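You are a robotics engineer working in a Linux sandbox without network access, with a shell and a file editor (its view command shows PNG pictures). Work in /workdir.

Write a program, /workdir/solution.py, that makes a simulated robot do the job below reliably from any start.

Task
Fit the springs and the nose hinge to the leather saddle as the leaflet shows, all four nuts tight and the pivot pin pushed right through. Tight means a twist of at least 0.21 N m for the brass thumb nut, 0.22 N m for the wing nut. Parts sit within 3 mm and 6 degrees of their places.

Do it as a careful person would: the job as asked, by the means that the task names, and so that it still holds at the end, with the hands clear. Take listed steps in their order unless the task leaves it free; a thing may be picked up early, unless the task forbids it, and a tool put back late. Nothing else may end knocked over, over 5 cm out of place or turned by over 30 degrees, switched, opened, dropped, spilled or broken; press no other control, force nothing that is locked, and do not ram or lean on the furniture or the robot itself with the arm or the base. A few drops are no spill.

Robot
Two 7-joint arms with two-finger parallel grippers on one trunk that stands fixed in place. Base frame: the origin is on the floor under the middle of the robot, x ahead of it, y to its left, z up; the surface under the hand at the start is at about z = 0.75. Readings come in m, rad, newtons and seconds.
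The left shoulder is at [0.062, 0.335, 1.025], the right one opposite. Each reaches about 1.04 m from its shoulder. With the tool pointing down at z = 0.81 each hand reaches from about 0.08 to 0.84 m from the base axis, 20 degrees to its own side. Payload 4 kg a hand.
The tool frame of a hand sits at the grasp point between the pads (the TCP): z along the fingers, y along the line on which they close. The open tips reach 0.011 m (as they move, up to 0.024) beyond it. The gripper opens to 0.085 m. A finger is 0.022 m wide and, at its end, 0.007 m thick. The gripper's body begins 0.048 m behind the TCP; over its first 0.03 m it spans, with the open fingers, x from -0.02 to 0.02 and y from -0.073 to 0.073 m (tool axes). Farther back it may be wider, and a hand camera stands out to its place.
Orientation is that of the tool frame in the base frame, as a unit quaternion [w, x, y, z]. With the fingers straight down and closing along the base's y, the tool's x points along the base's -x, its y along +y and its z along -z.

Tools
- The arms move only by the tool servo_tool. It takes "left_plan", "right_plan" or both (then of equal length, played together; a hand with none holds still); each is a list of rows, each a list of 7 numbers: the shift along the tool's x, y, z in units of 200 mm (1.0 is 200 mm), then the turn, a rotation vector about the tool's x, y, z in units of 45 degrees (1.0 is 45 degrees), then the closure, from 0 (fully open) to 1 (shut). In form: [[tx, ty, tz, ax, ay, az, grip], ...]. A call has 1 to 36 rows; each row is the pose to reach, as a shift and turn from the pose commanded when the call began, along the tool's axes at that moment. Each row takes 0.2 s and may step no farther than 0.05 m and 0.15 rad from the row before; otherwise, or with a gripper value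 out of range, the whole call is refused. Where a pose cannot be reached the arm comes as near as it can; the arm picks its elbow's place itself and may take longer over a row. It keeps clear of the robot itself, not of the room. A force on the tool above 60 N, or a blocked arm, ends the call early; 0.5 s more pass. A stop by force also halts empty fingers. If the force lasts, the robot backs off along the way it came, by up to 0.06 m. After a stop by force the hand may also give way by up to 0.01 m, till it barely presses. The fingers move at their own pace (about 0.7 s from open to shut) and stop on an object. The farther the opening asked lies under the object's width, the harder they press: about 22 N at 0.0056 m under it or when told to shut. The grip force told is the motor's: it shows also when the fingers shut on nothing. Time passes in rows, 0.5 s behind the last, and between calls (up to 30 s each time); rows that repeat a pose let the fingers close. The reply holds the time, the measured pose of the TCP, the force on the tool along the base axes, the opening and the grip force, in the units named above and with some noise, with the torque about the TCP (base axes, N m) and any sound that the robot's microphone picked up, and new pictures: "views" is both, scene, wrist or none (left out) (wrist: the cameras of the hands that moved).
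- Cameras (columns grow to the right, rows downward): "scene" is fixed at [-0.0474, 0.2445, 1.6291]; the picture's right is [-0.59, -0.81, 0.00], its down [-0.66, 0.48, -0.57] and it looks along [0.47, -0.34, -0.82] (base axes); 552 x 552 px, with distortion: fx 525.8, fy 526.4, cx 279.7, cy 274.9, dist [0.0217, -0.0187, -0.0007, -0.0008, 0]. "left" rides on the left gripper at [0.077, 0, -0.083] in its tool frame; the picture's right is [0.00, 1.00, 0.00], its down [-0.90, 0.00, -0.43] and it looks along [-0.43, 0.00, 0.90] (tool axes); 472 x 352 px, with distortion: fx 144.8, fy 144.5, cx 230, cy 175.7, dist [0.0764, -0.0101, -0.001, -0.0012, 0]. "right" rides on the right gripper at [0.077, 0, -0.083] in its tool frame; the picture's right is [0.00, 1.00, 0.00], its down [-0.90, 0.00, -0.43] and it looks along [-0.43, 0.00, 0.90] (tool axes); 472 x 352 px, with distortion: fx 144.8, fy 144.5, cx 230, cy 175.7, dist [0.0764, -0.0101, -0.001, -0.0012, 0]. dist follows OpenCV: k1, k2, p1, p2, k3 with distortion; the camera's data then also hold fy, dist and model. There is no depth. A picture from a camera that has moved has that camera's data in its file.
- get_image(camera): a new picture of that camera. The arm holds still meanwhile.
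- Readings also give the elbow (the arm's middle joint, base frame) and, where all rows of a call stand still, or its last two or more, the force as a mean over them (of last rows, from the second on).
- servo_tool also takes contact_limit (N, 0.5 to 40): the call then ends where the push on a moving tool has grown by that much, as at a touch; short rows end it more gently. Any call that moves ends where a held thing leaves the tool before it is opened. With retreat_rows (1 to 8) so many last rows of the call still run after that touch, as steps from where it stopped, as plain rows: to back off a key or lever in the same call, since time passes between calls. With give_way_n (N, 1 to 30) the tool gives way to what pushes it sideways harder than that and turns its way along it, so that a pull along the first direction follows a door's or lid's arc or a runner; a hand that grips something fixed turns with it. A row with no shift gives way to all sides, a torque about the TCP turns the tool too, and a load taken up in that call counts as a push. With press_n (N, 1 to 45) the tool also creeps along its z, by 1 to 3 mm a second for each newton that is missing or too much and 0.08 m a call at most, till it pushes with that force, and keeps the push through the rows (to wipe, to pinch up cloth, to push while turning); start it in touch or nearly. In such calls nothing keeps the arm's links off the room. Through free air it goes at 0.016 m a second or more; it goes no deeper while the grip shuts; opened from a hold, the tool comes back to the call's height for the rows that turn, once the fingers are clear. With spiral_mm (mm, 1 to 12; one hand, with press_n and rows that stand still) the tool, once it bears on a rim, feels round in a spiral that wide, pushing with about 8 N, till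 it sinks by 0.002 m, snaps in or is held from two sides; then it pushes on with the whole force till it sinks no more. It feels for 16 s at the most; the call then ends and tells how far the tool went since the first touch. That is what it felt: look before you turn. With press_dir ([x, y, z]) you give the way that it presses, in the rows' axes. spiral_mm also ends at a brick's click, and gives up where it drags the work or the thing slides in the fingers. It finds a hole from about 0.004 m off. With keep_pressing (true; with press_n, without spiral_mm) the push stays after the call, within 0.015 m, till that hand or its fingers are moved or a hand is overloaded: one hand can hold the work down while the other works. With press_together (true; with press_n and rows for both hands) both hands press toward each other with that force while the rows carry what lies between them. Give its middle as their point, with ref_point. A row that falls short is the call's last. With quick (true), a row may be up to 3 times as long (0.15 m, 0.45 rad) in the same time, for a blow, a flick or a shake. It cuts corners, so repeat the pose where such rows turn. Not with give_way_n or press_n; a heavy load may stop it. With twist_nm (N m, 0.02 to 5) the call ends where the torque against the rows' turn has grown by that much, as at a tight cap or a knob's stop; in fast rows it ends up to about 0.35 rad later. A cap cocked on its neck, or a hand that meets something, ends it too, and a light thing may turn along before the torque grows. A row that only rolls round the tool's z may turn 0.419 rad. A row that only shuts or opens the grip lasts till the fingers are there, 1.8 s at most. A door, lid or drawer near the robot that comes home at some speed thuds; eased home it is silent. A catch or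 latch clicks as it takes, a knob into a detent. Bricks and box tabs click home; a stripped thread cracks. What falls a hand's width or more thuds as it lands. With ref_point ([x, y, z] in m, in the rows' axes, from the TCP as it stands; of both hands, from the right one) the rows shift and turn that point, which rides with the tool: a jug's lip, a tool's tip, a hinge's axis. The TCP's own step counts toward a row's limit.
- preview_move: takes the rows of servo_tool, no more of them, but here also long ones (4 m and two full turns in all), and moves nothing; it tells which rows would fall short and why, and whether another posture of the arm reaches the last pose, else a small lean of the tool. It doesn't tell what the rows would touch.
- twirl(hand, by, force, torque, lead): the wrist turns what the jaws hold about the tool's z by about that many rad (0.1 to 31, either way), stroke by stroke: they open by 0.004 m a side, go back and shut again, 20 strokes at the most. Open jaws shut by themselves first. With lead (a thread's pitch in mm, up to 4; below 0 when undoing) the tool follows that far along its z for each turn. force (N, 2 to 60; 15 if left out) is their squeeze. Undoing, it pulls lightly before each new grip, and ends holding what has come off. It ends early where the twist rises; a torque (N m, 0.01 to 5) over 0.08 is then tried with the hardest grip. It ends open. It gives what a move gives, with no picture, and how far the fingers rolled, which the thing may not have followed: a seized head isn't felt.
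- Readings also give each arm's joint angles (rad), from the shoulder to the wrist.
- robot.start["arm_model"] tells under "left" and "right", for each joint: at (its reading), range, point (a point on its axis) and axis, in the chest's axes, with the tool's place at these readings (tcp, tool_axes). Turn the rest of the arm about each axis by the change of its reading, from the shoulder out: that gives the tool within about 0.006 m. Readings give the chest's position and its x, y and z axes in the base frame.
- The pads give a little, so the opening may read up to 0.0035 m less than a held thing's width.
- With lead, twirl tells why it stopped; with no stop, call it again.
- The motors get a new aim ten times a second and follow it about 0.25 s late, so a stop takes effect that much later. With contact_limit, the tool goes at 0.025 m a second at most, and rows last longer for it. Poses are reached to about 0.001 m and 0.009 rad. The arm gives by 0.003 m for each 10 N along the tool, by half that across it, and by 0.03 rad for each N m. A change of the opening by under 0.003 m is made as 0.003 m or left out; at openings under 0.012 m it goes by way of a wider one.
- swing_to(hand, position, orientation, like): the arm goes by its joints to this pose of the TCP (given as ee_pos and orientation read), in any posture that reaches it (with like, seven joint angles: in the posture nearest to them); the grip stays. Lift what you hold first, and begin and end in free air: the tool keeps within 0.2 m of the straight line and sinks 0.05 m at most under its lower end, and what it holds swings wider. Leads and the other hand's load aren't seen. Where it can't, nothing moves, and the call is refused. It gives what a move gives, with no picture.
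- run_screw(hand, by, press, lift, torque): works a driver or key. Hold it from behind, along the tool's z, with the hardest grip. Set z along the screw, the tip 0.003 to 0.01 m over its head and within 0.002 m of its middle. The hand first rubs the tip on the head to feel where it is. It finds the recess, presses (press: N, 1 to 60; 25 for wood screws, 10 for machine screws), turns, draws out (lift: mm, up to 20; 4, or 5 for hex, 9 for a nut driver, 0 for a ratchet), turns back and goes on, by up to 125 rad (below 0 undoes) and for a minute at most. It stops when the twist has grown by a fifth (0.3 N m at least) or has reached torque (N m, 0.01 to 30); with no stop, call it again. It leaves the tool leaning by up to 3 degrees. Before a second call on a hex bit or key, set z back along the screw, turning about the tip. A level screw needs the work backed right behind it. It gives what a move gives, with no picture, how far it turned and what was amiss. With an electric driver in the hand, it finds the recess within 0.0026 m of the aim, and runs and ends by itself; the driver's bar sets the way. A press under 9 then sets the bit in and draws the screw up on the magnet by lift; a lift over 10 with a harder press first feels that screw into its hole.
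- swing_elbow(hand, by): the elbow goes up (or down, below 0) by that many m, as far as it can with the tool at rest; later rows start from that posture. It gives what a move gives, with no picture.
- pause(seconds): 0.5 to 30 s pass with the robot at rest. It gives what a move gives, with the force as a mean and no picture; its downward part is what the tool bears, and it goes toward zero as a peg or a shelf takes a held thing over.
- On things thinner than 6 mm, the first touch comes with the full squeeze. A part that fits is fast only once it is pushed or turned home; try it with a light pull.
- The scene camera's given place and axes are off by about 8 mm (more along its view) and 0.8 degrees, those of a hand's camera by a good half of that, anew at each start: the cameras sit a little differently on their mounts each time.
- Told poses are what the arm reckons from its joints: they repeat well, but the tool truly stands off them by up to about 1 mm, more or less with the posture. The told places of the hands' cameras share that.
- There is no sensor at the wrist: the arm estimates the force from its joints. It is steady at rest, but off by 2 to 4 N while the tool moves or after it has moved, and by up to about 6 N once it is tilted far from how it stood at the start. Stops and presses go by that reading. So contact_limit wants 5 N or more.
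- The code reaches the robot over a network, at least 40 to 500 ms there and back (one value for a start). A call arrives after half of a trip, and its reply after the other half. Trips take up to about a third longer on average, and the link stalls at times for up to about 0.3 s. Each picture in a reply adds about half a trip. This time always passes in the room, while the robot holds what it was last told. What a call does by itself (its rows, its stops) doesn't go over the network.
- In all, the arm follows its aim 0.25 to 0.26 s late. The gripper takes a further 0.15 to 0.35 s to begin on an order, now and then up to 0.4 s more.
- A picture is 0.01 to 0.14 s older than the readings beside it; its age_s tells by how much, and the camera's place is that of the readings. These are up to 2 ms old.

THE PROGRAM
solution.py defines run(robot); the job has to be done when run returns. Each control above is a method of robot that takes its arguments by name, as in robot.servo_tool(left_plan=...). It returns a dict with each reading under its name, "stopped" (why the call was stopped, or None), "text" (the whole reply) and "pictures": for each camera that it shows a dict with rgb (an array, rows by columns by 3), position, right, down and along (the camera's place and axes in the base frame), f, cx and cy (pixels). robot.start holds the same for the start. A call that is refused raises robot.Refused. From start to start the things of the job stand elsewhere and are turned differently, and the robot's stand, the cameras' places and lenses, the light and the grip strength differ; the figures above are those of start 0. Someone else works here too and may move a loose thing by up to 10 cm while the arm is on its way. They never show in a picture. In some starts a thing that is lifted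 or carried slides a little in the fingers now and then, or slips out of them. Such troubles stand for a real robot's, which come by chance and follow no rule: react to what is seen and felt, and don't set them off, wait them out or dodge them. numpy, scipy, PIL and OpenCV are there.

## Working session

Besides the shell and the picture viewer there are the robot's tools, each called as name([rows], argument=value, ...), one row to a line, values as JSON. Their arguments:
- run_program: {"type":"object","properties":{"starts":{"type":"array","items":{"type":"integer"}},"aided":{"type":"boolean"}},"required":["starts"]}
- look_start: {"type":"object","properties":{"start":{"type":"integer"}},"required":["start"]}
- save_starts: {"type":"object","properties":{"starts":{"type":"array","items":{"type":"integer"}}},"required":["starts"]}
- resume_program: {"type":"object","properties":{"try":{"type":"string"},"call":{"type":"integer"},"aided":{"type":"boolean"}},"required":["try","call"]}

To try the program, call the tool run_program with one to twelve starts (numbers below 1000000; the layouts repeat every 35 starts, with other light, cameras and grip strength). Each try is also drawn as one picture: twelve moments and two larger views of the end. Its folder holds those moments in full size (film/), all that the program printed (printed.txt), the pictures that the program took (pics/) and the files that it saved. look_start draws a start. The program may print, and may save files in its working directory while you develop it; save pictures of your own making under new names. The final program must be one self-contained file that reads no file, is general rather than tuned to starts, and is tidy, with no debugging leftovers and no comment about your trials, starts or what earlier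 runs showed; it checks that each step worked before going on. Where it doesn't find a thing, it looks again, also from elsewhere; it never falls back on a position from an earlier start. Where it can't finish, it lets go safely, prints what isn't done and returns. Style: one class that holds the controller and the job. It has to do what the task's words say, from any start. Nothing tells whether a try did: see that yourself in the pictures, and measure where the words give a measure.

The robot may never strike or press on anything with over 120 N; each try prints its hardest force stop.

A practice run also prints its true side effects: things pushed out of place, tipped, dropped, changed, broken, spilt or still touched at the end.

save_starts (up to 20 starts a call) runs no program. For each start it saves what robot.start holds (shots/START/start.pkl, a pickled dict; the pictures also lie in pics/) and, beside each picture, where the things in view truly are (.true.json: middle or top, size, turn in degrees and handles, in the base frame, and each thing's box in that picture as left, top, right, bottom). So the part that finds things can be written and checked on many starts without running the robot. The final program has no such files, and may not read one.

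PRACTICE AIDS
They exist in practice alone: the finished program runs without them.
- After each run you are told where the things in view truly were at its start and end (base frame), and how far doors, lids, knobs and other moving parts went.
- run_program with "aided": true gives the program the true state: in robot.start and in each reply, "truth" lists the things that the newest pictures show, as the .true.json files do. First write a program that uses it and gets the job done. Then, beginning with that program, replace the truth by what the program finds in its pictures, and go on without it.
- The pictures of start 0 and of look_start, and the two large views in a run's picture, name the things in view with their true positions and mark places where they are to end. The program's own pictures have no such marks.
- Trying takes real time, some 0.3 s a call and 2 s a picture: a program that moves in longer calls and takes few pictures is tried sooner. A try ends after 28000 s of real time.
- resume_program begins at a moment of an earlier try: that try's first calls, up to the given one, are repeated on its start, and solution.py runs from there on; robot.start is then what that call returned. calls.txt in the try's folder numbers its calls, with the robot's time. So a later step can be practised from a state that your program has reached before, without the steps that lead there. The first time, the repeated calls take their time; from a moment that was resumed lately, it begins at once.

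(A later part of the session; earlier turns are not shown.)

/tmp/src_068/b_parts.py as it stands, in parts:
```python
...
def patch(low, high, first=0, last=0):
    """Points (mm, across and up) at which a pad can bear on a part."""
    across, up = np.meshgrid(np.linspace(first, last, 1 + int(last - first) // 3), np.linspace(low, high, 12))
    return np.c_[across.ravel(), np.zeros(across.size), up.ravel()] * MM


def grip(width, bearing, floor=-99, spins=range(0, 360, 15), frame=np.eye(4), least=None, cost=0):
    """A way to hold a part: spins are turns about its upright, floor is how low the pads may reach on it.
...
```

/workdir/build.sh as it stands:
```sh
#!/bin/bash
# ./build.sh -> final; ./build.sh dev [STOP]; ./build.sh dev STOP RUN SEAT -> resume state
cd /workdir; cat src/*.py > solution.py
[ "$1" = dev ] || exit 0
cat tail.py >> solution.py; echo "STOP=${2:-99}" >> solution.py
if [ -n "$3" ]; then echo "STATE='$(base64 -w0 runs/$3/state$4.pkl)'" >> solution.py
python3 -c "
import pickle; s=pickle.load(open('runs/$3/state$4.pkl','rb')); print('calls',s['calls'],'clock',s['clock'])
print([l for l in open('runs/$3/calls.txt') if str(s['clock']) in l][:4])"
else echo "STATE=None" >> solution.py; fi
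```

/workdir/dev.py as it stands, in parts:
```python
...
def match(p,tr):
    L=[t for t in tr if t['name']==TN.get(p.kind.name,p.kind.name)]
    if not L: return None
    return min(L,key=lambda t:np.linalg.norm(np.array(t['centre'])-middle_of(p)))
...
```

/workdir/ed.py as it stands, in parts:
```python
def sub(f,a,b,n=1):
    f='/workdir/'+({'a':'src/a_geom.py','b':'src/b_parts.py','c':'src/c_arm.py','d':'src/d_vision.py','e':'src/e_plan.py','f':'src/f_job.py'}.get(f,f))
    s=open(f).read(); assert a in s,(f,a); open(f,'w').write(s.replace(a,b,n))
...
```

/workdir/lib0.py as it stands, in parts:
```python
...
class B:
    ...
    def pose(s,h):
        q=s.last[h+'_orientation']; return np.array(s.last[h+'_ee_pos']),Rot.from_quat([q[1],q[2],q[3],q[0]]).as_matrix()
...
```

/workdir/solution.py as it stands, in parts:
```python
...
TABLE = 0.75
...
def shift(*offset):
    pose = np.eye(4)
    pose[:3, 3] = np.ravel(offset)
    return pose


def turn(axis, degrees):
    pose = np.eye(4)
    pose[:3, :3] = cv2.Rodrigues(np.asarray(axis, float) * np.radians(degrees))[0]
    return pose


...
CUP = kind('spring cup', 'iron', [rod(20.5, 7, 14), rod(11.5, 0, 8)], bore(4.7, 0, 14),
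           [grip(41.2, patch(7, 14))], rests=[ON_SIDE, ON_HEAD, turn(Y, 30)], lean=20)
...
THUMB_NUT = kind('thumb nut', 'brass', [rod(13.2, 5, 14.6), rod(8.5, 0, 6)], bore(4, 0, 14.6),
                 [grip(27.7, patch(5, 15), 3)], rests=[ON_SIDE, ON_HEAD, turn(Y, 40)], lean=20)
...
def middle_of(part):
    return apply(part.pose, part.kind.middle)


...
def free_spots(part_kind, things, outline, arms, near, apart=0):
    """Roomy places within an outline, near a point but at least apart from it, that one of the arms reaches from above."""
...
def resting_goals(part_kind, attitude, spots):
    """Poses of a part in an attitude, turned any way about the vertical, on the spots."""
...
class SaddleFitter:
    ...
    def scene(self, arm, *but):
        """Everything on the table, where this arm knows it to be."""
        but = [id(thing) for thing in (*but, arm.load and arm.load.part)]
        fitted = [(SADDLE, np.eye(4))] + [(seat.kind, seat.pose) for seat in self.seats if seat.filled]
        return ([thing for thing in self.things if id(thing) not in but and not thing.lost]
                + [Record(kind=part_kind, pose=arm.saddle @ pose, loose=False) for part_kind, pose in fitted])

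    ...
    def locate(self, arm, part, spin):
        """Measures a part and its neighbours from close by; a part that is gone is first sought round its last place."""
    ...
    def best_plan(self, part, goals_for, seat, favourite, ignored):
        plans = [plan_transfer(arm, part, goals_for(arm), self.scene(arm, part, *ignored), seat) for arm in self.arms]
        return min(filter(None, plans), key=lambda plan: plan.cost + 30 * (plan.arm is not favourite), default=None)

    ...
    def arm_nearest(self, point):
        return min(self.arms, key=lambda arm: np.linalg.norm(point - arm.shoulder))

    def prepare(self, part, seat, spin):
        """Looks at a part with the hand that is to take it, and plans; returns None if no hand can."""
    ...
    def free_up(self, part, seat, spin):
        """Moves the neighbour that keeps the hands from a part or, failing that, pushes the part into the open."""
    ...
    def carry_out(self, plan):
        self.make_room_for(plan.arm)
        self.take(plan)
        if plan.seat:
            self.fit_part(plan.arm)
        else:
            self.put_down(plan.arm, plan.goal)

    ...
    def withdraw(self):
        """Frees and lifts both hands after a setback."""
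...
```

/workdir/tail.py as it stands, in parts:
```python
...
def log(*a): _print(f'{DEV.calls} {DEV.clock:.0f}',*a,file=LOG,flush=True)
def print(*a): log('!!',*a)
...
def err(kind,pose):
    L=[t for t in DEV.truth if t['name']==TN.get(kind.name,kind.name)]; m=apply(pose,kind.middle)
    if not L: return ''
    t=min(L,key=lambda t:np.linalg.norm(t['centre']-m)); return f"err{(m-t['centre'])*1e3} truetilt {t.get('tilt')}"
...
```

```bash
cd /workdir && cat tail.py; grep -l "down78\|down 78" runs/*/log.txt; grep -h "spring cup" runs/0[4-6]*/log.txt | grep -i "down" | head -20
```

```text
# ================= development wrapper (not part of the final program)
import pickle, time, traceback, base64, os
FIRST=0
np.set_printoptions(suppress=True, linewidth=200, precision=1)
KINDS={k.name:k for k in list(globals().values()) if isinstance(k,Record) and hasattr(k,'grips')}
TN={'leather washer':'thick leather washer','spacer':'hinge spacer','spring':'coil spring','cross bar':'spring cross bar','thumb nut':'brass thumb nut'}
LOG=open('log.txt','w'); DEV=Record(calls=0,clock=0,truth=[],pics=0,t0=time.time()); _print=print
def log(*a): _print(f'{DEV.calls} {DEV.clock:.0f}',*a,file=LOG,flush=True)
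def print(*a): log('!!',*a)
class Spy:
    def __init__(s,r): s.r=r; s.start=r.start; s.Refused=r.Refused
    def __getattr__(s,n):
        def call(**k):
            if time.time()-DEV.t0>7200: raise TimeoutError('dev time cap')
            DEV.calls+=1
            try: r=getattr(s.r,n)(**k)
            except s.Refused as e: log('  refused',n,*((np.degrees(DEV.last[k['hand']+'_joint angles']).round(),np.degrees(k['like']).round()) if 'like' in k else [e])); raise
            DEV.clock=r.get('clock',DEV.clock)
            if 'left_ee_pos' in r: DEV.last=r
            if r.get('truth'): DEV.truth=r['truth']
            if r['stopped'] and "row's line" not in r['stopped']: log('  stop',n,r['stopped'][:150])
            if n=='twirl': log('  twirl',k['torque'],[l for l in r['text'].split('\n') if not l.startswith(('left','right','chest','clock'))])
            return r
        return call
def err(kind,pose):
    L=[t for t in DEV.truth if t['name']==TN.get(kind.name,kind.name)]; m=apply(pose,kind.middle)
    if not L: return ''
    t=min(L,key=lambda t:np.linalg.norm(t['centre']-m)); return f"err{(m-t['centre'])*1e3} truetilt {t.get('tilt')}"
DEV.f=open('views00.pkl','wb'); DEV.fn=0
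def keep(tag,**k):
    if DEV.f.tell()>30e6: DEV.fn+=1; DEV.f=open(f'views{DEV.fn:02d}.pkl','wb')
    pickle.dump(dict(k,tag=tag,call=DEV.calls),DEV.f); DEV.f.flush()
_fit=fit; _pih=part_in_hand; _pin=pinpoint
def fit(kind,pose,views,slack,*a,**k):
    r=_fit(kind,pose,views,slack,*a,**k); who=traceback.extract_stack(limit=9); name=[w.name for w in who if w.name not in('<genexpr>','best_spin','fit')][-1]
    if name in('has_moved','is_seated','part_in_hand'):
        if name=='is_seated': log('  fit',name,f'{r.score:.2f}',step_between(pose@shift(kind.middle),r.pose@shift(kind.middle)),'pic',DEV.pics)
        keep(name,kind=kind.name,guess=pose,pose=r.pose,score=r.score,pics=[v.n for v in views])
    return r
def part_in_hand(kind,pose,view):
    r=_pih(kind,pose,view); keep('inhand',kind=kind.name,guess=pose,pose=r,pics=[view.n],tool=view.tool)
    log('  inhand',None if r is None else np.r_[(apply(r,kind.middle)-apply(pose,kind.middle))@view.tool[:3,:3]*1e3,angle_between(r[:3,2],pose[:3,2])],'pic',DEV.pics); return r
def pinpoint(part,views,others):
    r=_pin(part,views,others); log('  pinpoint',part.kind.name,f'{r.score:.2f}',middle_of(r)*1e3,f'tilt {angle_between(r.pose[:3,2],Z):.0f} roll {np.degrees(np.arcsin(.9999*r.pose[2,1])):.0f}',err(r.kind,r.pose),'pic',DEV.pics)
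    keep('pinpoint',kind=r.kind.name,guess=part.pose,pose=r.pose,score=r.score,pics=[v.n for v in views],others=[(t.kind.name,t.pose,t.loose) for t in others]); return r
class Dev(SaddleFitter):
    def look(s,arm):
        v=super().look(arm); DEV.pics+=1; v.n=DEV.pics
        keep('view',n=v.n,picture=v.picture,side=arm.side,mount=arm.mount,grey=arm.grey,tool=v.tool,opening=float(v.opening),saddle=arm.saddle,truth=DEV.truth); return v
    def survey(s):
        if STATE:
            st=pickle.loads(base64.b64decode(STATE)); s.outline=st['outline']; s.things=[thing_at(KINDS[n],p) for n,p in st['things']]
            for a,d in zip(s.arms,st['arms']): vars(a).update(d)
            for seat in s.seats[:st['k']]: seat.filled=seat.done=True
            for seat,p in zip(s.seats,st.get('seats',[])): seat.pose=p
            if 'seats' not in st and st['k']==6: s.seats[5].pose,s.seats[6].pose=s.seats[6].pose,s.seats[5].pose
            for a in s.arms: s.look(a)
        else: super().survey()
        log('survey',len(s.things),[(a.saddle[:2,3]*1e3) for a in s.arms],f'real {time.time()-DEV.t0:.0f}')
    def prep(s):
        for n in range(22):
            L=[t for t in s.things if t.kind.grips and t.kind is not PIN and t.tries<7 and (t.lost or (abs(t.pose[2,2]) if t.kind.reversible else t.pose[2,2])<.97)]
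            if not L: break
            t=L[0]; t.tries+=1; log('PREP',t.kind.name,t.tries)
            try:
                p=s.prepare(t,None,(0,0,30,-30)[t.tries%4])
                if abs(t.pose[2,2])<.99 or t.pose[2,2]<0 and not t.kind.reversible: s.carry_out(p) if p else s.free_up(t,None,0)
            except Exception as e: print(e); s.withdraw()
    def take_stock(s,views):
        import fcntl
        with open(f'/tmp/stock{os.getpid()%2}.lock','w') as f: fcntl.flock(f,fcntl.LOCK_EX); super().take_stock(views)
    def fill(s,seat):
        k=[x is seat for x in s.seats].index(True)
        if k<FIRST: return
        if seat.done and not (seat.kind is PIN and s.seats[-1].done): return
        if seat.done and not seat.part: seat.part=thing_at(PIN,seat.pose); seat.arm=s.arms[1]
        if not seat.done: pickle.dump(dict(k=k,calls=DEV.calls,clock=DEV.clock,outline=s.outline,seats=[x.pose for x in s.seats],things=[(t.kind.name,t.pose) for t in s.things],arms=[{n:v for n,v in vars(a).items() if n!='view'} for a in s.arms]),open(f'state{k}.pkl','wb'))
        if STOP==0: s.prep()
        if k>=STOP: raise RuntimeError('dev stop')
        log('SEAT',k,seat.name,f'real {time.time()-DEV.t0:.0f}'); super().fill(seat)
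    def take(s,p):
        log('  plan',p.part.kind.name,p.arm.side,'seat' if p.seat else f'down {p.goal[:3,3]*1e3} {angle_between(p.goal[:3,2],Z):.0f}',f'tilt {angle_between(p.pick[:3,2],-Z):.0f}/{angle_between((p.goal@p.grasp)[:3,2],-Z):.0f} cost {p.cost:.0f} spare {p.spare*1e3:.0f} fall {p.fall*1e3:.0f} w{p.hold.width*1e3:.0f}')
        super().take(p); log('  held',f"{s.reading(p.arm,'grip_width')*1e3:.1f}",s.reading(p.arm,'gripper_force'))
    def push(s,arm,pose,*a,**k):
        c=DEV.calls; r=super().push(arm,pose,*a,**k); log('  push',traceback.extract_stack(limit=2)[0].name,f'short {r*1e3:.1f} calls {DEV.calls-c}',s.reading(arm,'contact_force')); return r
    def track_saddle(s,arm,view):
        b=arm.saddle; super().track_saddle(arm,view); log('  saddle',step_between(b,arm.saddle)[[0,1,5]])
    def measure_clevis(s,spin):
        super().measure_clevis(spin); log('  clevis',s.seats[7].pose[:2,3]*1e3,f'{heading(s.seats[4].pose[:,0]):.1f}')
    def lift_off(s,arm):
        a=arm.aim; w=s.reading(arm,'grip_width'); M=[]; mv=s.move
        s.move=lambda arm,p,st: (M.append(((p-a)[[0,2],3]*1e3).round()),mv(arm,p,st))
        try: super().lift_off(arm)
        finally:
            del s.move
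            if len(M)>1 or M and M[0][0]>20: log('  lift',f'w{w*1e3:.1f}',*M)
    def shove(s,arm,part): log('  !! SHOVE',part.kind.name); super().shove(arm,part)
    def wrench(s,arm):
        c=DEV.calls; r=super().wrench(arm); log('  wrench',r,DEV.calls-c,s.reading(arm,'moment')[2]); return r
def run(robot):
    try: Dev(Spy(robot)).work()
    except Exception: print(traceback.format_exc()[-900:])
    log('END',f'real {time.time()-DEV.t0:.0f}')
```

```bash
cd /workdir && (python3 /tmp/fz.py 060_start238 "[0,2,5,8,9]" 520 3 200 > /tmp/fz_a.txt 2>&1 &) ; python3 /tmp/fz.py 060_start243 "[4,7,13,15,16]" 520 4 200 > /tmp/fz_b.txt 2>&1; sleep 10; tail -qn1 /tmp/fz_a.txt /tmp/fz_b.txt; grep -hE "NONE|EXC|None|Error" /tmp/fz_a.txt /tmp/fz_b.txt | head -50; cat /tmp/fz_a.txt /tmp/fz_b.txt | awk '{t=$NF; sub("s","",t); if (t+0>15) print}' | head -20
```

```text
56 leather washer tilt 25 [477. 116.] left seat w28 tilt 12/20 side 12 c31 sp14 2.8s
n 200 bad 0 none 72
4 pivot pin tilt 90 [753. 235.] None 4.7s
9 pivot pin tilt 90 [552. 152.] None 4.5s
13 wing nut tilt 55 [733. 221.] None 1.0s
16 leather washer tilt 25 [599. 141.] None 5.8s
43 wing nut tilt 180 [701.  19.] None 1.4s
52 spacer tilt 0 [ 809. -235.] None 20.9s
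1 nose hinge tilt 90 [ 671. -199.] None 2.1s
5 thumb nut tilt 180 [ 403. -289.] None 1.4s
6 nose hinge tilt 90 [ 333. -146.] None 1.3s
7 pivot block tilt 90 [ 826. -217.] None 0.7s
9 cross bar tilt 163 [655. 155.] None 0.2s
14 cross bar tilt 163 [ 355. -180.] None 0.2s
16 nose hinge tilt 168 [707. 274.] None 1.1s
17 pivot block tilt 107 [675. -61.] None 0.4s
19 cross bar tilt 163 [667. 121.] None 0.2s
21 nose hinge tilt 168 [ 696. -220.] None 1.2s
24 cross bar tilt 163 [ 703. -396.] None 0.2s
26 nose hinge tilt 90 [ 404. -145.] None 1.2s
29 cross bar tilt 163 [714. 274.] None 0.2s
31 nose hinge tilt 90 [ 774. -286.] None 1.2s
34 cross bar tilt 163 [721. 241.] None 0.2s
35 thumb nut tilt 180 [490. 352.] None 1.0s
36 nose hinge tilt 90 [744. 264.] None 1.1s
40 thumb nut tilt 180 [ 333. -266.] None 1.0s
41 nose hinge tilt 168 [686. -94.] None 1.1s
45 thumb nut tilt 180 [ 684. -109.] None 0.9s
46 nose hinge tilt 90 [717. 293.] None 1.0s
47 pivot block tilt 107 [692. -46.] None 0.4s
49 cross bar tilt 90 [ 682. -217.] None 0.1s
55 thumb nut tilt 180 [ 576. -246.] None 0.9s
56 nose hinge tilt 168 [ 763. -258.] None 1.1s
59 cross bar tilt 90 [ 697. -211.] None 0.1s
60 thumb nut tilt 180 [ 566. -229.] None 1.0s
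64 cross bar tilt 163 [675. -39.] None 0.1s
71 nose hinge tilt 168 [ 455. -210.] None 1.2s
75 thumb nut tilt 180 [ 499. -228.] None 1.1s
76 nose hinge tilt 90 [ 579. -244.] None 1.2s
79 cross bar tilt 90 [ 324. -290.] None 0.2s
84 cross bar tilt 90 [ 728. -277.] None 0.1s
86 nose hinge tilt 90 [ 401. -258.] None 1.3s
88 leather washer tilt 0 [ 423. -146.] None 3.7s
89 cross bar tilt 163 [ 321. -157.] None 0.2s
91 nose hinge tilt 90 [ 717. -230.] None 1.3s
94 cross bar tilt 163 [ 695. -239.] None 0.2s
96 nose hinge tilt 90 [317. 113.] None 1.2s
104 cross bar tilt 163 [ 722. -354.] None 0.2s
106 nose hinge tilt 90 [728. 165.] None 1.3s
111 nose hinge tilt 90 [ 422. -216.] None 1.2s
112 pivot block tilt 107 [ 622. -196.] None 0.4s
114 cross bar tilt 163 [710. 294.] None 0.2s
7 spacer tilt 90 [676.  67.] left down90 w11 tilt 0/0 side 0 c1 sp14 21.9s
37 spacer tilt 90 [454. 132.] left down30 w16 tilt 10/50 side 0 c12 sp14 21.6s
47 spacer tilt 90 [662. 329.] left down30 w16 tilt 10/50 side 0 c13 sp14 20.6s
52 spacer tilt 0 [ 809. -235.] None 20.9s
n 200 bad 0 none 72
```

```bash
cd /workdir; python3 - <<'E'
import re,collections
C=collections.defaultdict(collections.Counter)
for l in open('/tmp/fz_a.txt').readlines()+open('/tmp/fz_b.txt').readlines():
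    m=re.match(r'\d+ (.*) tilt (\d+) \[.*\] (\w+) ?(\w*)',l)
    if m: C[m[1],int(m[2])]['None' if m[3]=='None' else m[4]]+=1
for k in sorted(C): print(k,dict(C[k]))
E
cat src/b_parts.py; grep -h "slipped out" runs/0[4-6]*/log.txt runs/06[89]*/printed.txt | sed 's/.*: the //' | sort | uniq -c
```

```text
('cross bar', 0) {'seat': 10}
('cross bar', 90) {'seat': 4, 'None': 10}
('cross bar', 163) {'None': 16}
('leather washer', 0) {'seat': 12, 'None': 1}
('leather washer', 25) {'None': 1, 'seat': 17}
('leather washer', 90) {'seat': 18, 'down30': 3}
('nose hinge', 0) {'seat': 11}
('nose hinge', 90) {'None': 21}
('nose hinge', 168) {'None': 8}
('pivot block', 0) {'seat': 7}
('pivot block', 90) {'None': 2, 'seat': 7, 'down6': 13, 'down90': 2}
('pivot block', 107) {'down107': 4, 'None': 3, 'down6': 2}
('pivot pin', 0) {'seat': 6}
('pivot pin', 90) {'None': 2, 'seat': 4}
('spacer', 0) {'seat': 6, 'None': 1}
('spacer', 90) {'down90': 1, 'seat': 1, 'down30': 3}
('spring', 0) {'seat': 3}
('spring', 60) {'seat': 5}
('spring', 90) {'seat': 4}
('thumb nut', 0) {'seat': 8}
('thumb nut', 40) {'down0': 9, 'None': 1}
('thumb nut', 90) {'down20': 9, 'down10': 3}
('thumb nut', 180) {'None': 10}
('wing nut', 55) {'down0': 3, 'None': 1}
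('wing nut', 90) {'down27': 2}
('wing nut', 125) {'down78': 3, 'down27': 1}
('wing nut', 180) {'None': 1, 'down78': 1}


# ---------------------------------------------------------------- the kit

COLOURS = ['iron', 'steel', 'leather', 'red', 'brass', 'wood']


def patch(low, high, first=0, last=0):
    """Points (mm, across and up) at which a pad can bear on a part."""
    across, up = np.meshgrid(np.linspace(first, last, 1 + int(last - first) // 3), np.linspace(low, high, 12))
    return np.c_[across.ravel(), np.zeros(across.size), up.ravel()] * MM


def grip(width, bearing, floor=-99, spins=range(0, 360, 15), frame=np.eye(4), least=None, cost=0):
    """A way to hold a part: spins are turns about its upright, floor is how low the pads may reach on it.

    Least is given where the part may turn between the pads to that smaller width.
    """
    return Record(width=width * MM, bearing=bearing, floor=floor * MM, spins=spins, frame=frame, cost=cost,
                  sure=least is None, least=(least or width) * MM, placings=None)


def kind(name, colour, pieces, marks=(), grips=(), period=0, reversible=False, rests=(), lean=0, spacing=2.0):
    """A sort of part, drawn as it is fitted, with its origin underneath.

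    It looks the same after a turn by period about its upright (0: after any turn).
    Rests are the attitudes other than upright in which it can lie. Let go with no more than lean, it rights itself.
    """
    body = solid(pieces, marks, spacing)
    corners = np.vstack(body.pieces)
    middle = (corners.min(0) + corners.max(0)) / 2
    return Record(name=name, colour=COLOURS.index(colour), body=body, grips=grips, period=period, reversible=reversible,
                  rests=[np.eye(4), *rests], lean=lean, corners=corners, middle=middle,
                  radius=np.linalg.norm(corners - middle, axis=1).max())


ON_SIDE, ON_EDGE, ON_HEAD = turn(Y, 90), turn(X, 90), turn(Y, 180)
WING = np.array([(6, 1.7), (12, 2.8), (19, 11.3), (19, 17.6), (16.7, 21), (11.3, 20.5), (6, 9.5)])
EAR = plate(-66.3, -40.9, 0, 28, 0, 3)

WASHER = kind('leather washer', 'leather', [rod(13.75, 0, 6)], bore(4.7, 0, 6),
              [grip(28.1, patch(0, 6))], reversible=True, rests=[turn(Y, 25), ON_SIDE], lean=35)
SPACER = kind('spacer', 'steel', [rod(8.2, 0, 11)], bore(4.7, 0, 11),
              [grip(16.5, patch(0, 11)), grip(11.3, patch(-7, 7, -7, 7), spins=(0, 180), frame=shift(5.5 * MM * Z) @ ON_EDGE)],
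              reversible=True, rests=[ON_SIDE], lean=33)
HINGE = kind('nose hinge', 'iron',
             [prism(plate(-70.2, 73.4, -18.7, 18.7, 4, 4), 0, 4), prism(EAR, 14.6, 18.6, 1), prism(EAR, -18.6, -14.6, 1),
              prism(plate(-70.2, -66.6, -14, 14), 1, 7), prism(plate(-41.2, -38, -14, 14), 1, 7)],
             bore(4.7, 0, 4) + bore(4.7, 0, 4, at=(55.6, 0))
             + bore(4.6, 14.6, 18.6, 1, (-53.6, 16.4)) + bore(4.6, -18.6, -14.6, 1, (-53.6, 16.4)),
             [grip(38, patch(0, 4, x - 9, x + 9), -8, (0, 180)) for x in (-10, 15)]
             + [grip(37.6, patch(6, 26, -61, -43), 2, (0, 180), cost=25)],
             period=360, rests=[ON_EDGE, turn(X, -90), turn(Y, 168)])
WING_NUT = kind('wing nut', 'steel', [rod(8.3, 0, 10.2), prism(WING, -1.8, 1.8, 0), prism(WING * [-1, 1], -1.8, 1.8, 0)],
                bore(4, 0, 10.2),
                [grip(16.5, patch(2, 10), 2, (90, 270)), grip(38, patch(10, 18, -6, 6), spins=(0, 180), least=16, cost=20),
                 grip(21, patch(-9, 9, -6, 6), spins=(0, 180), frame=shift(10.5 * MM * Z) @ ON_EDGE, least=14, cost=20)],
                period=180, lean=27,
                rests=[turn(Y, pitch) @ turn(Z, roll) for pitch in (90, 55) for roll in (0, 25, -25)] + [turn(Y, 125), ON_HEAD])
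BLOCK = kind('pivot block', 'red',
             [prism(plate(-11.85, 11.85, 0, 23.8, 3.8, 3.8), -13.1, 13.1, 0),
              prism(plate(-11.85, 11.85, 21, 53.8, 0, 4), -3.7, 3.7, 0)],
             bore(4.6, -13.1, 13.1, 0, (0, 12)) + bore(4.6, -3.7, 3.7, 0, (0, 43)),
             [grip(23.9, patch(31, 50, -3, 3), 27, (0, 180), cost=12), grip(8, patch(31, 50, -9, 9), 27, (90, 270))],
             period=180, rests=[ON_SIDE, ON_EDGE, turn(Y, 107)], lean=6)
PIN = kind('pivot pin', 'iron', [np.vstack([rod(3.9, 3, 49), rod(2.7, 0, 3)]), rod(8.3, 48, 67)], [],
           [grip(16.7, patch(49.5, 67), 49.5)], rests=[ON_SIDE])
SPRING = kind('spring', 'steel', [np.vstack([rod(17.8, 2.5, 63.5), rod(15.8, 0, 66)])],
              bore(14, 0, 66) + coil(17.8, 6, 60, 8.8, 3),
              [grip(37.6, patch(42, 62), 15)], reversible=True, rests=[ON_SIDE, turn(Y, 60)], lean=6)
CUP = kind('spring cup', 'iron', [rod(20.5, 7, 14), rod(11.5, 0, 8)], bore(4.7, 0, 14),
           [grip(41.2, patch(7, 14))], rests=[ON_SIDE, ON_HEAD, turn(Y, 30)], lean=20)
BAR = kind('cross bar', 'iron',
           [prism(plate(-93.8, 93.8, -13.8, 13.8, 4, 4), 0, 5), prism(plate(-13.8, 13.8, 1, 31.5, 0, 3), -3.9, 3.9, 0)],
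           bore(4.8, 0, 5, at=(-75, 0)) + bore(4.8, 0, 5, at=(75, 0)) + bore(4.4, -3.9, 3.9, 0, (0, 20.5)),
           [grip(8, patch(10, 28, -9, 9), 7, (90, 270))], period=180, rests=[ON_EDGE, turn(Y, 163)])
THUMB_NUT = kind('thumb nut', 'brass', [rod(13.2, 5, 14.6), rod(8.5, 0, 6)], bore(4, 0, 14.6),
                 [grip(27.7, patch(5, 15), 3)], rests=[ON_SIDE, ON_HEAD, turn(Y, 40)], lean=20)
PROPPED = WASHER, HINGE, PIN, BAR

BOARD = kind('board', 'wood', [prism(plate(-140, 140, -110, 110), 0, 10)], period=180, spacing=8)
RAILS = kind('rails', 'wood', [prism(plate(x - 5, x + 5, y - half, y + half), 10, 18)
                               for x, y, half in ((-45, -74, 21), (65, -74, 21), (-75, -9, 23), (5, -9, 23))]
             + [prism(plate(88, 114, y - 5, y + 5), 10, 31) for y in (45, 70)], period=360)
IN_CRADLE = shift(99 * MM, 78 * MM, 30 * MM) @ ON_EDGE
PEG = kind('peg', 'wood', [rod(8, 10, 17), rod(3, 16, 24)])
DECOY = kind('decoy', 'wood', [rod(8, 0, 2)])
LEAFLET = kind('leaflet', 'steel', [prism([(0, 0), (154, 266), (154, 0)], -212, 212, 1)], period=360, spacing=8)

# The saddle's origin is on the table under the middle between its long studs; x runs from the nose to the rear.
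PLATE_TOP = 46 * MM
RIVETS = np.insert(np.array([
    (-207.9, -20.0), (-197.0, -31.2), (-173.2, -36.6), (-144.1, -42.5), (-111.9, -51.1), (-82.8, -68.5),
    (-58.1, -96.5), (-31.2, -116.8), (0.5, -123.2), (28.2, -116.4), (49.5, -96.6), (62.5, -67.4), (66.5, -29.8),
    (67.1, 10.0), (65.5, 49.7), (57.1, 83.1), (39.7, 108.1), (15.0, 121.5), (-16.1, 121.9), (-45.4, 108.5),
    (-70.0, 81.1), (-96.8, 58.4), (-128.3, 46.3), (-159.0, 39.1), (-186.8, 34.6), (-204.0, 26.2)]), 2, 46.95, 1) * MM
NOSE_STUDS, NOSE_STUD_TOP = [(-78, 0), (-133.7, 0)], 77.2
LONG_STUDS, LONG_STUD_TOP = [(0, -75), (0, 75)], 147
CLEVIS_X = -187.8
RIM = [(-221, 21), (-202, 41), (-144, 52), (-114, 62), (-90, 76), (-65, 104), (-36, 126), (0, 134), (33, 126), (59, 103),
       (72, 70), (77, 20)]
SADDLE = kind('saddle', 'leather',
              [np.vstack([prism([(x, side * (y - undercut)) for x, y in RIM[a:b] for side in (1, -1)], low, 46)
                          for low, undercut in ((0, 14), (26, 0))]) for a, b in ((0, 4), (3, 5), (4, 12))]
              + [rod(4, 45, NOSE_STUD_TOP, at=stud) for stud in NOSE_STUDS]
              + [rod(radius, 45, top, at=stud) for stud in LONG_STUDS for radius, top in ((4, LONG_STUD_TOP), (21, 49))],
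              period=360, spacing=8)

PITCH = 1.25 * MM
FIRST_TURN, ROLL_ROOM = 240, 295
STROKES = {'wing nut': (180, 43 * MM), 'thumb nut': (240, 36 * MM)}


def screwed(pose, degrees):
    """The pose of a nut after it has been turned down its thread."""
    return pose @ turn(Z, -degrees) @ shift(-PITCH * degrees / 360 * Z)


def thing_at(part_kind, pose):
    """A thing on the table, with what has been learnt while handling it."""
    return Record(kind=part_kind, pose=pose, loose=bool(part_kind.grips) or part_kind is LEAFLET,
                  lost=False, doubted=False, steady=False, tries=0, failed_picks=[])


def seat(part_kind, where, place, height, length, hold_for, attitude=np.eye(4), twist=0):
    """Where a part belongs. It goes in along its own downward direction over length, and is held for the first hold_for."""
    return Record(kind=part_kind, name=f'{part_kind.name} {where}', pose=shift(np.r_[place, height] * MM) @ attitude,
                  length=length * MM, free_fall=(length - min(hold_for, length)) * MM, twist=twist,
                  steepest=46 if part_kind is SPRING else 31, filled=False, done=False,
                  part=None, arm=None, grasp=None, to_go=0, searches=0)


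def leaflet_steps():
    """All seats, in the leaflet's order. The front wing nut comes first: the hinge turns less about that stud."""
    def on_nose(part_kind, height, hold_for=9, **extra):
        return [seat(part_kind, f'on the {which} nose stud', stud, height, NOSE_STUD_TOP - height, hold_for, **extra)
                for which, stud in zip(('rear', 'front'), NOSE_STUDS)]

    def on_rear(part_kind, height, hold_for=9, **extra):
        return [seat(part_kind, f'on the {which} long stud', stud, height, LONG_STUD_TOP - height, hold_for, **extra)
                for which, stud in zip(('right', 'left'), LONG_STUDS)]

    return [*on_nose(WASHER, 46.3), *on_nose(SPACER, 52.3),
            seat(HINGE, 'on the nose studs', NOSE_STUDS[1], 63.3, NOSE_STUD_TOP - 63.3, 12),
            *reversed(on_nose(WING_NUT, 67.5, 99, twist=0.22)),
            seat(BLOCK, 'in the clevis', (CLEVIS_X, 0), 67.5, 24, 23, turn(Z, 90)),
            seat(PIN, 'through the clevis', (CLEVIS_X, 29.3), 79.5, 48, 99, turn(X, 90)),
            *on_rear(SPRING, 49.3, 99), *on_rear(CUP, 111, 20), *on_rear(WASHER, 125),
            seat(BAR, 'on the long studs', (0, 0), 131, LONG_STUD_TOP - 131, 12, turn(Z, 90)),
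            *on_rear(THUMB_NUT, 136.1, 99, twist=0.21)]
      1 cross bar slipped out of the fingers.
      3 nose hinge slipped out of the fingers.
      8 pivot block slipped out of the fingers.
      2 pivot pin slipped out of the fingers.
      1 spacer slipped out of the fingers.
      3 spring cup slipped out of the fingers.
     13 spring slipped out of the fingers.
      8 thumb nut slipped out of the fingers.
     14 wing nut slipped out of the fingers.
```

```bash
cd /workdir && cat > e1.py <<'E'
from ed import *
sub('b',"[grip(27.7, patch(5, 15), 3)], rests","[grip(27.7, patch(5, 15), 3), grip(27.7, patch(5, 15), cost=30)],\n                 rests")
E
python3 /tmp/fz.py 060_start243 "[16]" 200 5 36 > /tmp/fz_t0.txt 2>&1; python3 e1.py; python3 /tmp/fz.py 060_start243 "[16]" 300 5 36 > /tmp/fz_t1.txt 2>&1; paste -d'|' /tmp/fz_t0.txt <(sed 's/.*\] //' /tmp/fz_t1.txt); sed -n '/^def pinpoint/,/^def has_moved/p' src/d_vision.py
```

```text
1 thumb nut tilt 180 [599.  97.] None 1.3s|left down180 w28 tilt 0/0 side 0 c25 sp14 4.2s
2 thumb nut tilt 40 [725.  56.] left down0 w28 tilt 0/40 side 0 c6 sp14 1.1s|left down0 w28 tilt 0/40 side 0 c6 sp14 2.0s
3 thumb nut tilt 0 [ 570. -514.] right seat w28 tilt 0/0 side 0 c-15 sp14 0.3s|right seat w28 tilt 0/0 side 0 c-15 sp14 0.9s
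4 thumb nut tilt 0 [574.  87.] left seat w28 tilt 0/0 side 0 c-5 sp14 0.6s|left seat w28 tilt 0/0 side 0 c-5 sp14 1.2s
5 thumb nut tilt 0 [724. 117.] left seat w28 tilt 0/0 side 0 c-15 sp14 0.4s|left seat w28 tilt 0/0 side 0 c-15 sp14 1.0s
6 thumb nut tilt 40 [424.  22.] left down10 w28 tilt 30/50 side 19 c30 sp14 2.6s|left down10 w28 tilt 30/50 side 19 c30 sp14 3.7s
7 thumb nut tilt 90 [550. 100.] left down20 w28 tilt 15/70 side 15 c43 sp14 2.1s|left down20 w28 tilt 15/70 side 15 c43 sp14 5.0s
8 thumb nut tilt 90 [314. -48.] right down20 w28 tilt 10/60 side 0 c19 sp14 3.1s|right down20 w28 tilt 10/60 side 0 c19 sp14 3.7s
9 thumb nut tilt 40 [ 781. -252.] right down0 w28 tilt 40/0 side 0 c-5 sp14 0.8s|right down0 w28 tilt 40/0 side 0 c-5 sp14 1.4s
10 thumb nut tilt 0 [532. 364.] left seat w28 tilt 0/0 side 0 c-15 sp14 0.2s|left seat w28 tilt 0/0 side 0 c-15 sp14 0.6s
11 thumb nut tilt 180 [ 523. -214.] None 1.2s|right down78 w28 tilt 60/44 side 0 c97 sp14 2.7s
12 thumb nut tilt 90 [523. 367.] left down10 w28 tilt 30/50 side 0 c15 sp14 1.1s|left down10 w28 tilt 30/50 side 0 c15 sp14 2.0s
13 thumb nut tilt 0 [ 785. -239.] right down0 w28 tilt 10/10 side 0 c-4 sp14 1.4s|right down0 w28 tilt 10/10 side 0 c-4 sp14 4.1s
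14 thumb nut tilt 40 [519. 363.] left down0 w28 tilt 13/30 side 10 c-1 sp14 0.9s|left down0 w28 tilt 13/30 side 10 c-1 sp14 1.7s
15 thumb nut tilt 40 [646. 223.] left down0 w28 tilt 40/0 side 10 c-4 sp14 1.3s|left down0 w28 tilt 40/0 side 10 c-4 sp14 2.3s
16 thumb nut tilt 180 [ 702. -383.] None 1.1s|right down78 w28 tilt 50/54 side 0 c75 sp14 4.5s
17 thumb nut tilt 0 [ 701. -312.] right seat w28 tilt 0/0 side 0 c-15 sp14 0.3s|right seat w28 tilt 0/0 side 0 c-15 sp14 1.3s
18 thumb nut tilt 0 [330.   9.] left seat w28 tilt 0/0 side 0 c-15 sp14 0.6s|left seat w28 tilt 0/0 side 0 c-15 sp14 1.2s
19 thumb nut tilt 40 [ 619. -195.] right down0 w28 tilt 30/10 side 0 c15 sp14 1.5s|right down0 w28 tilt 30/10 side 0 c15 sp14 2.6s
20 thumb nut tilt 40 [748. 257.] left down0 w28 tilt 10/30 side 0 c-3 sp14 1.2s|left down0 w28 tilt 10/30 side 0 c-3 sp14 2.0s
21 thumb nut tilt 90 [700. 246.] left down20 w28 tilt 20/50 side 0 c15 sp14 1.2s|left down20 w28 tilt 20/50 side 0 c15 sp14 1.8s
22 thumb nut tilt 180 [626.  51.] None 1.2s|left down180 w28 tilt 0/0 side 0 c33 sp14 3.4s
23 thumb nut tilt 180 [ 439. -157.] None 1.3s|left down78 w28 tilt 50/54 side 0 c75 sp14 2.7s
24 thumb nut tilt 40 [ 669. -315.] right down0 w28 tilt 0/40 side 0 c-3 sp14 1.6s|right down0 w28 tilt 0/40 side 0 c-3 sp14 2.0s
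25 thumb nut tilt 40 [ 448. -236.] right down0 w28 tilt 0/40 side 0 c-3 sp14 1.0s|right down0 w28 tilt 0/40 side 0 c-3 sp14 1.6s
26 thumb nut tilt 90 [665. -90.] right down20 w28 tilt 18/60 side 15 c34 sp14 1.2s|right down20 w28 tilt 18/60 side 15 c34 sp14 1.7s
27 thumb nut tilt 0 [667. 173.] left seat w28 tilt 0/0 side 0 c-15 sp14 0.4s|left seat w28 tilt 0/0 side 0 c-15 sp14 1.0s
28 thumb nut tilt 90 [309. 175.] left down20 w28 tilt 18/60 side -15 c23 sp14 1.2s|left down20 w28 tilt 18/60 side -15 c23 sp14 2.4s
29 thumb nut tilt 180 [313. 253.] None 1.0s|left down180 w28 tilt 10/10 side 0 c36 sp14 4.6s
30 thumb nut tilt 40 [386.   6.] None 4.0s|left down0 w28 tilt 29/20 side 27 c89 sp7 3.9s
31 thumb nut tilt 0 [747. 257.] left seat w28 tilt 0/0 side 0 c-15 sp14 0.8s|left seat w28 tilt 0/0 side 0 c-15 sp14 1.4s
32 thumb nut tilt 90 [509.  87.] left down20 w28 tilt 20/50 side -0 c35 sp14 2.8s|left down20 w28 tilt 20/50 side -0 c35 sp14 3.6s
33 thumb nut tilt 90 [ 676. -263.] right down10 w28 tilt 30/50 side -0 c15 sp14 1.4s|right down10 w28 tilt 30/50 side -0 c15 sp14 1.8s
34 thumb nut tilt 180 [ 648. -100.] None 1.1s|right down180 w28 tilt 0/0 side 0 c36 sp14 4.3s
35 thumb nut tilt 90 [372.  66.] left down10 w28 tilt 30/50 side 0 c15 sp14 2.5s|left down10 w28 tilt 30/50 side 0 c15 sp14 3.3s
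36 thumb nut tilt 0 [401.  85.] left seat w28 tilt 0/0 side 0 c-15 sp14 1.0s|left seat w28 tilt 0/0 side 0 c-15 sp14 1.7s
n 36 bad 0 none 8|n 36 bad 0 none 0
def pinpoint(part, views, others):
    """The exact pose of a part near its known place, from close views."""
    def likelihood(each):
        gap, level = hover_gap(each, others), np.allclose(levelled(each)[:3, 2], each.pose[:3, 2], atol=1e-3)
        afloat = 0.9 if part.kind in PROPPED else 0.7
        return (each.score * (0.7 if gap < -4 * MM else afloat if gap > 3 * MM else 1)
                * (0.3 if any(share_within(each, other) > 0.35 for other in others if other.kind.grips) else 1)
                * (1 if level else 0.68 if part.kind in (SPRING, SPACER) else 0.86)
                * (1 if each.pose[2, 2] > 0.9 else 0.93 if each.pose[2, 2] > -0.7 else 0.8))

    def at_rest(each):
        rest = Record(kind=part.kind, pose=levelled(each))
        gap = hover_gap(rest, others)
        grounded = abs(gap) < (6 if part.kind in (SPRING, SPACER) else 3) * MM
        slack = 3, 3, 0.001 if grounded else 3, 0.001, 0.001, 8
        return best_spin(part.kind, raised(rest.pose, -gap * grounded), views, slack)

    middle = middle_of(part)
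    floor = TABLE + PLATE_TOP if foot_of(part) > TABLE + 0.035 else TABLE
    volume = edge_volume(views, around(middle, part.kind.radius + 0.025), 21, floor, 1.5 * MM)
    volume.open[np.linalg.norm((volume.grid - middle)[..., :2], axis=2) > 0.025] = 0
    fits = [fit(part.kind, pose, views, *WIDE_FIT) for pose in [part.pose] + guesses(part.kind, volume, 4, 4)]
    best = max(fits, key=likelihood)
    centre = shift(middle_of(best))
    fits += [fit(part.kind, centre @ turn(Z, flip) @ turn(axis, degrees) @ inverse(centre) @ best.pose, views, *WIDE_FIT)
             for flip in (0, 180) for axis in best.pose[:3, :3].T for degrees in (22, -22)]
    fits = [best_spin(part.kind, each.pose, views, (3, 3, 3, 8, 8, 8)) for each in sorted(fits, key=likelihood)[-5:]]
    return max(fits + [at_rest(each) for each in fits], key=likelihood)


def has_moved(part, view):
```

```bash
cd /workdir && cat > e1.py <<'E'
s=open('/workdir/tail.py').read()
s=s.replace("    def prep(s):\n","""    def mess(s):
        for kind in (THUMB_NUT,CUP):
            t=max((t for t in s.things if t.kind is kind),key=lambda t:middle_of(t)[1]); seat=next(x for x in s.seats if x.kind is kind)
            for n in range(6):
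                try:
                    arm=s.arm_nearest(middle_of(t)); s.locate(arm,t,0)
                    if t.pose[2,2]<-.9: break
                    spots=free_spots(kind,s.scene(arm,t),s.outline,s.arms,middle_of(t))
                    for deg in (170,150,130,102,90):
                        p=s.best_plan(t,lambda a: resting_goals(kind,turn(Y,deg),spots),None,arm,())
                        if p: log('MESS',kind.name,deg); s.carry_out(p); break
                except Exception as e: print(e); s.withdraw()
            log('MESSED',kind.name,t.pose[2,2],err(kind,t.pose)); t.pose,t.lost,t.failed_picks=shift(*middle_of(t)[:2]+.02,TABLE),True,[]
            for n in range(8):
                try:
                    p=s.prepare(t,seat,(0,0,30,-30)[n%4])
                    if p and p.seat: log('RIGHTED',kind.name,n,err(kind,t.pose)); break
                    s.carry_out(p) if p else s.free_up(t,seat,0)
                except Exception as e: print(e); s.withdraw()
    def prep(s):
""")
s=s.replace("        if STOP==0: s.prep()\n","        if STOP==0: s.prep()\n        if STOP==-1: s.mess()\n")
open('/workdir/tail.py','w').write(s)
E
python3 e1.py && ./build.sh dev -1 && python3 -c "import ast;ast.parse(open('solution.py').read())"
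```

```text
(no output)
```

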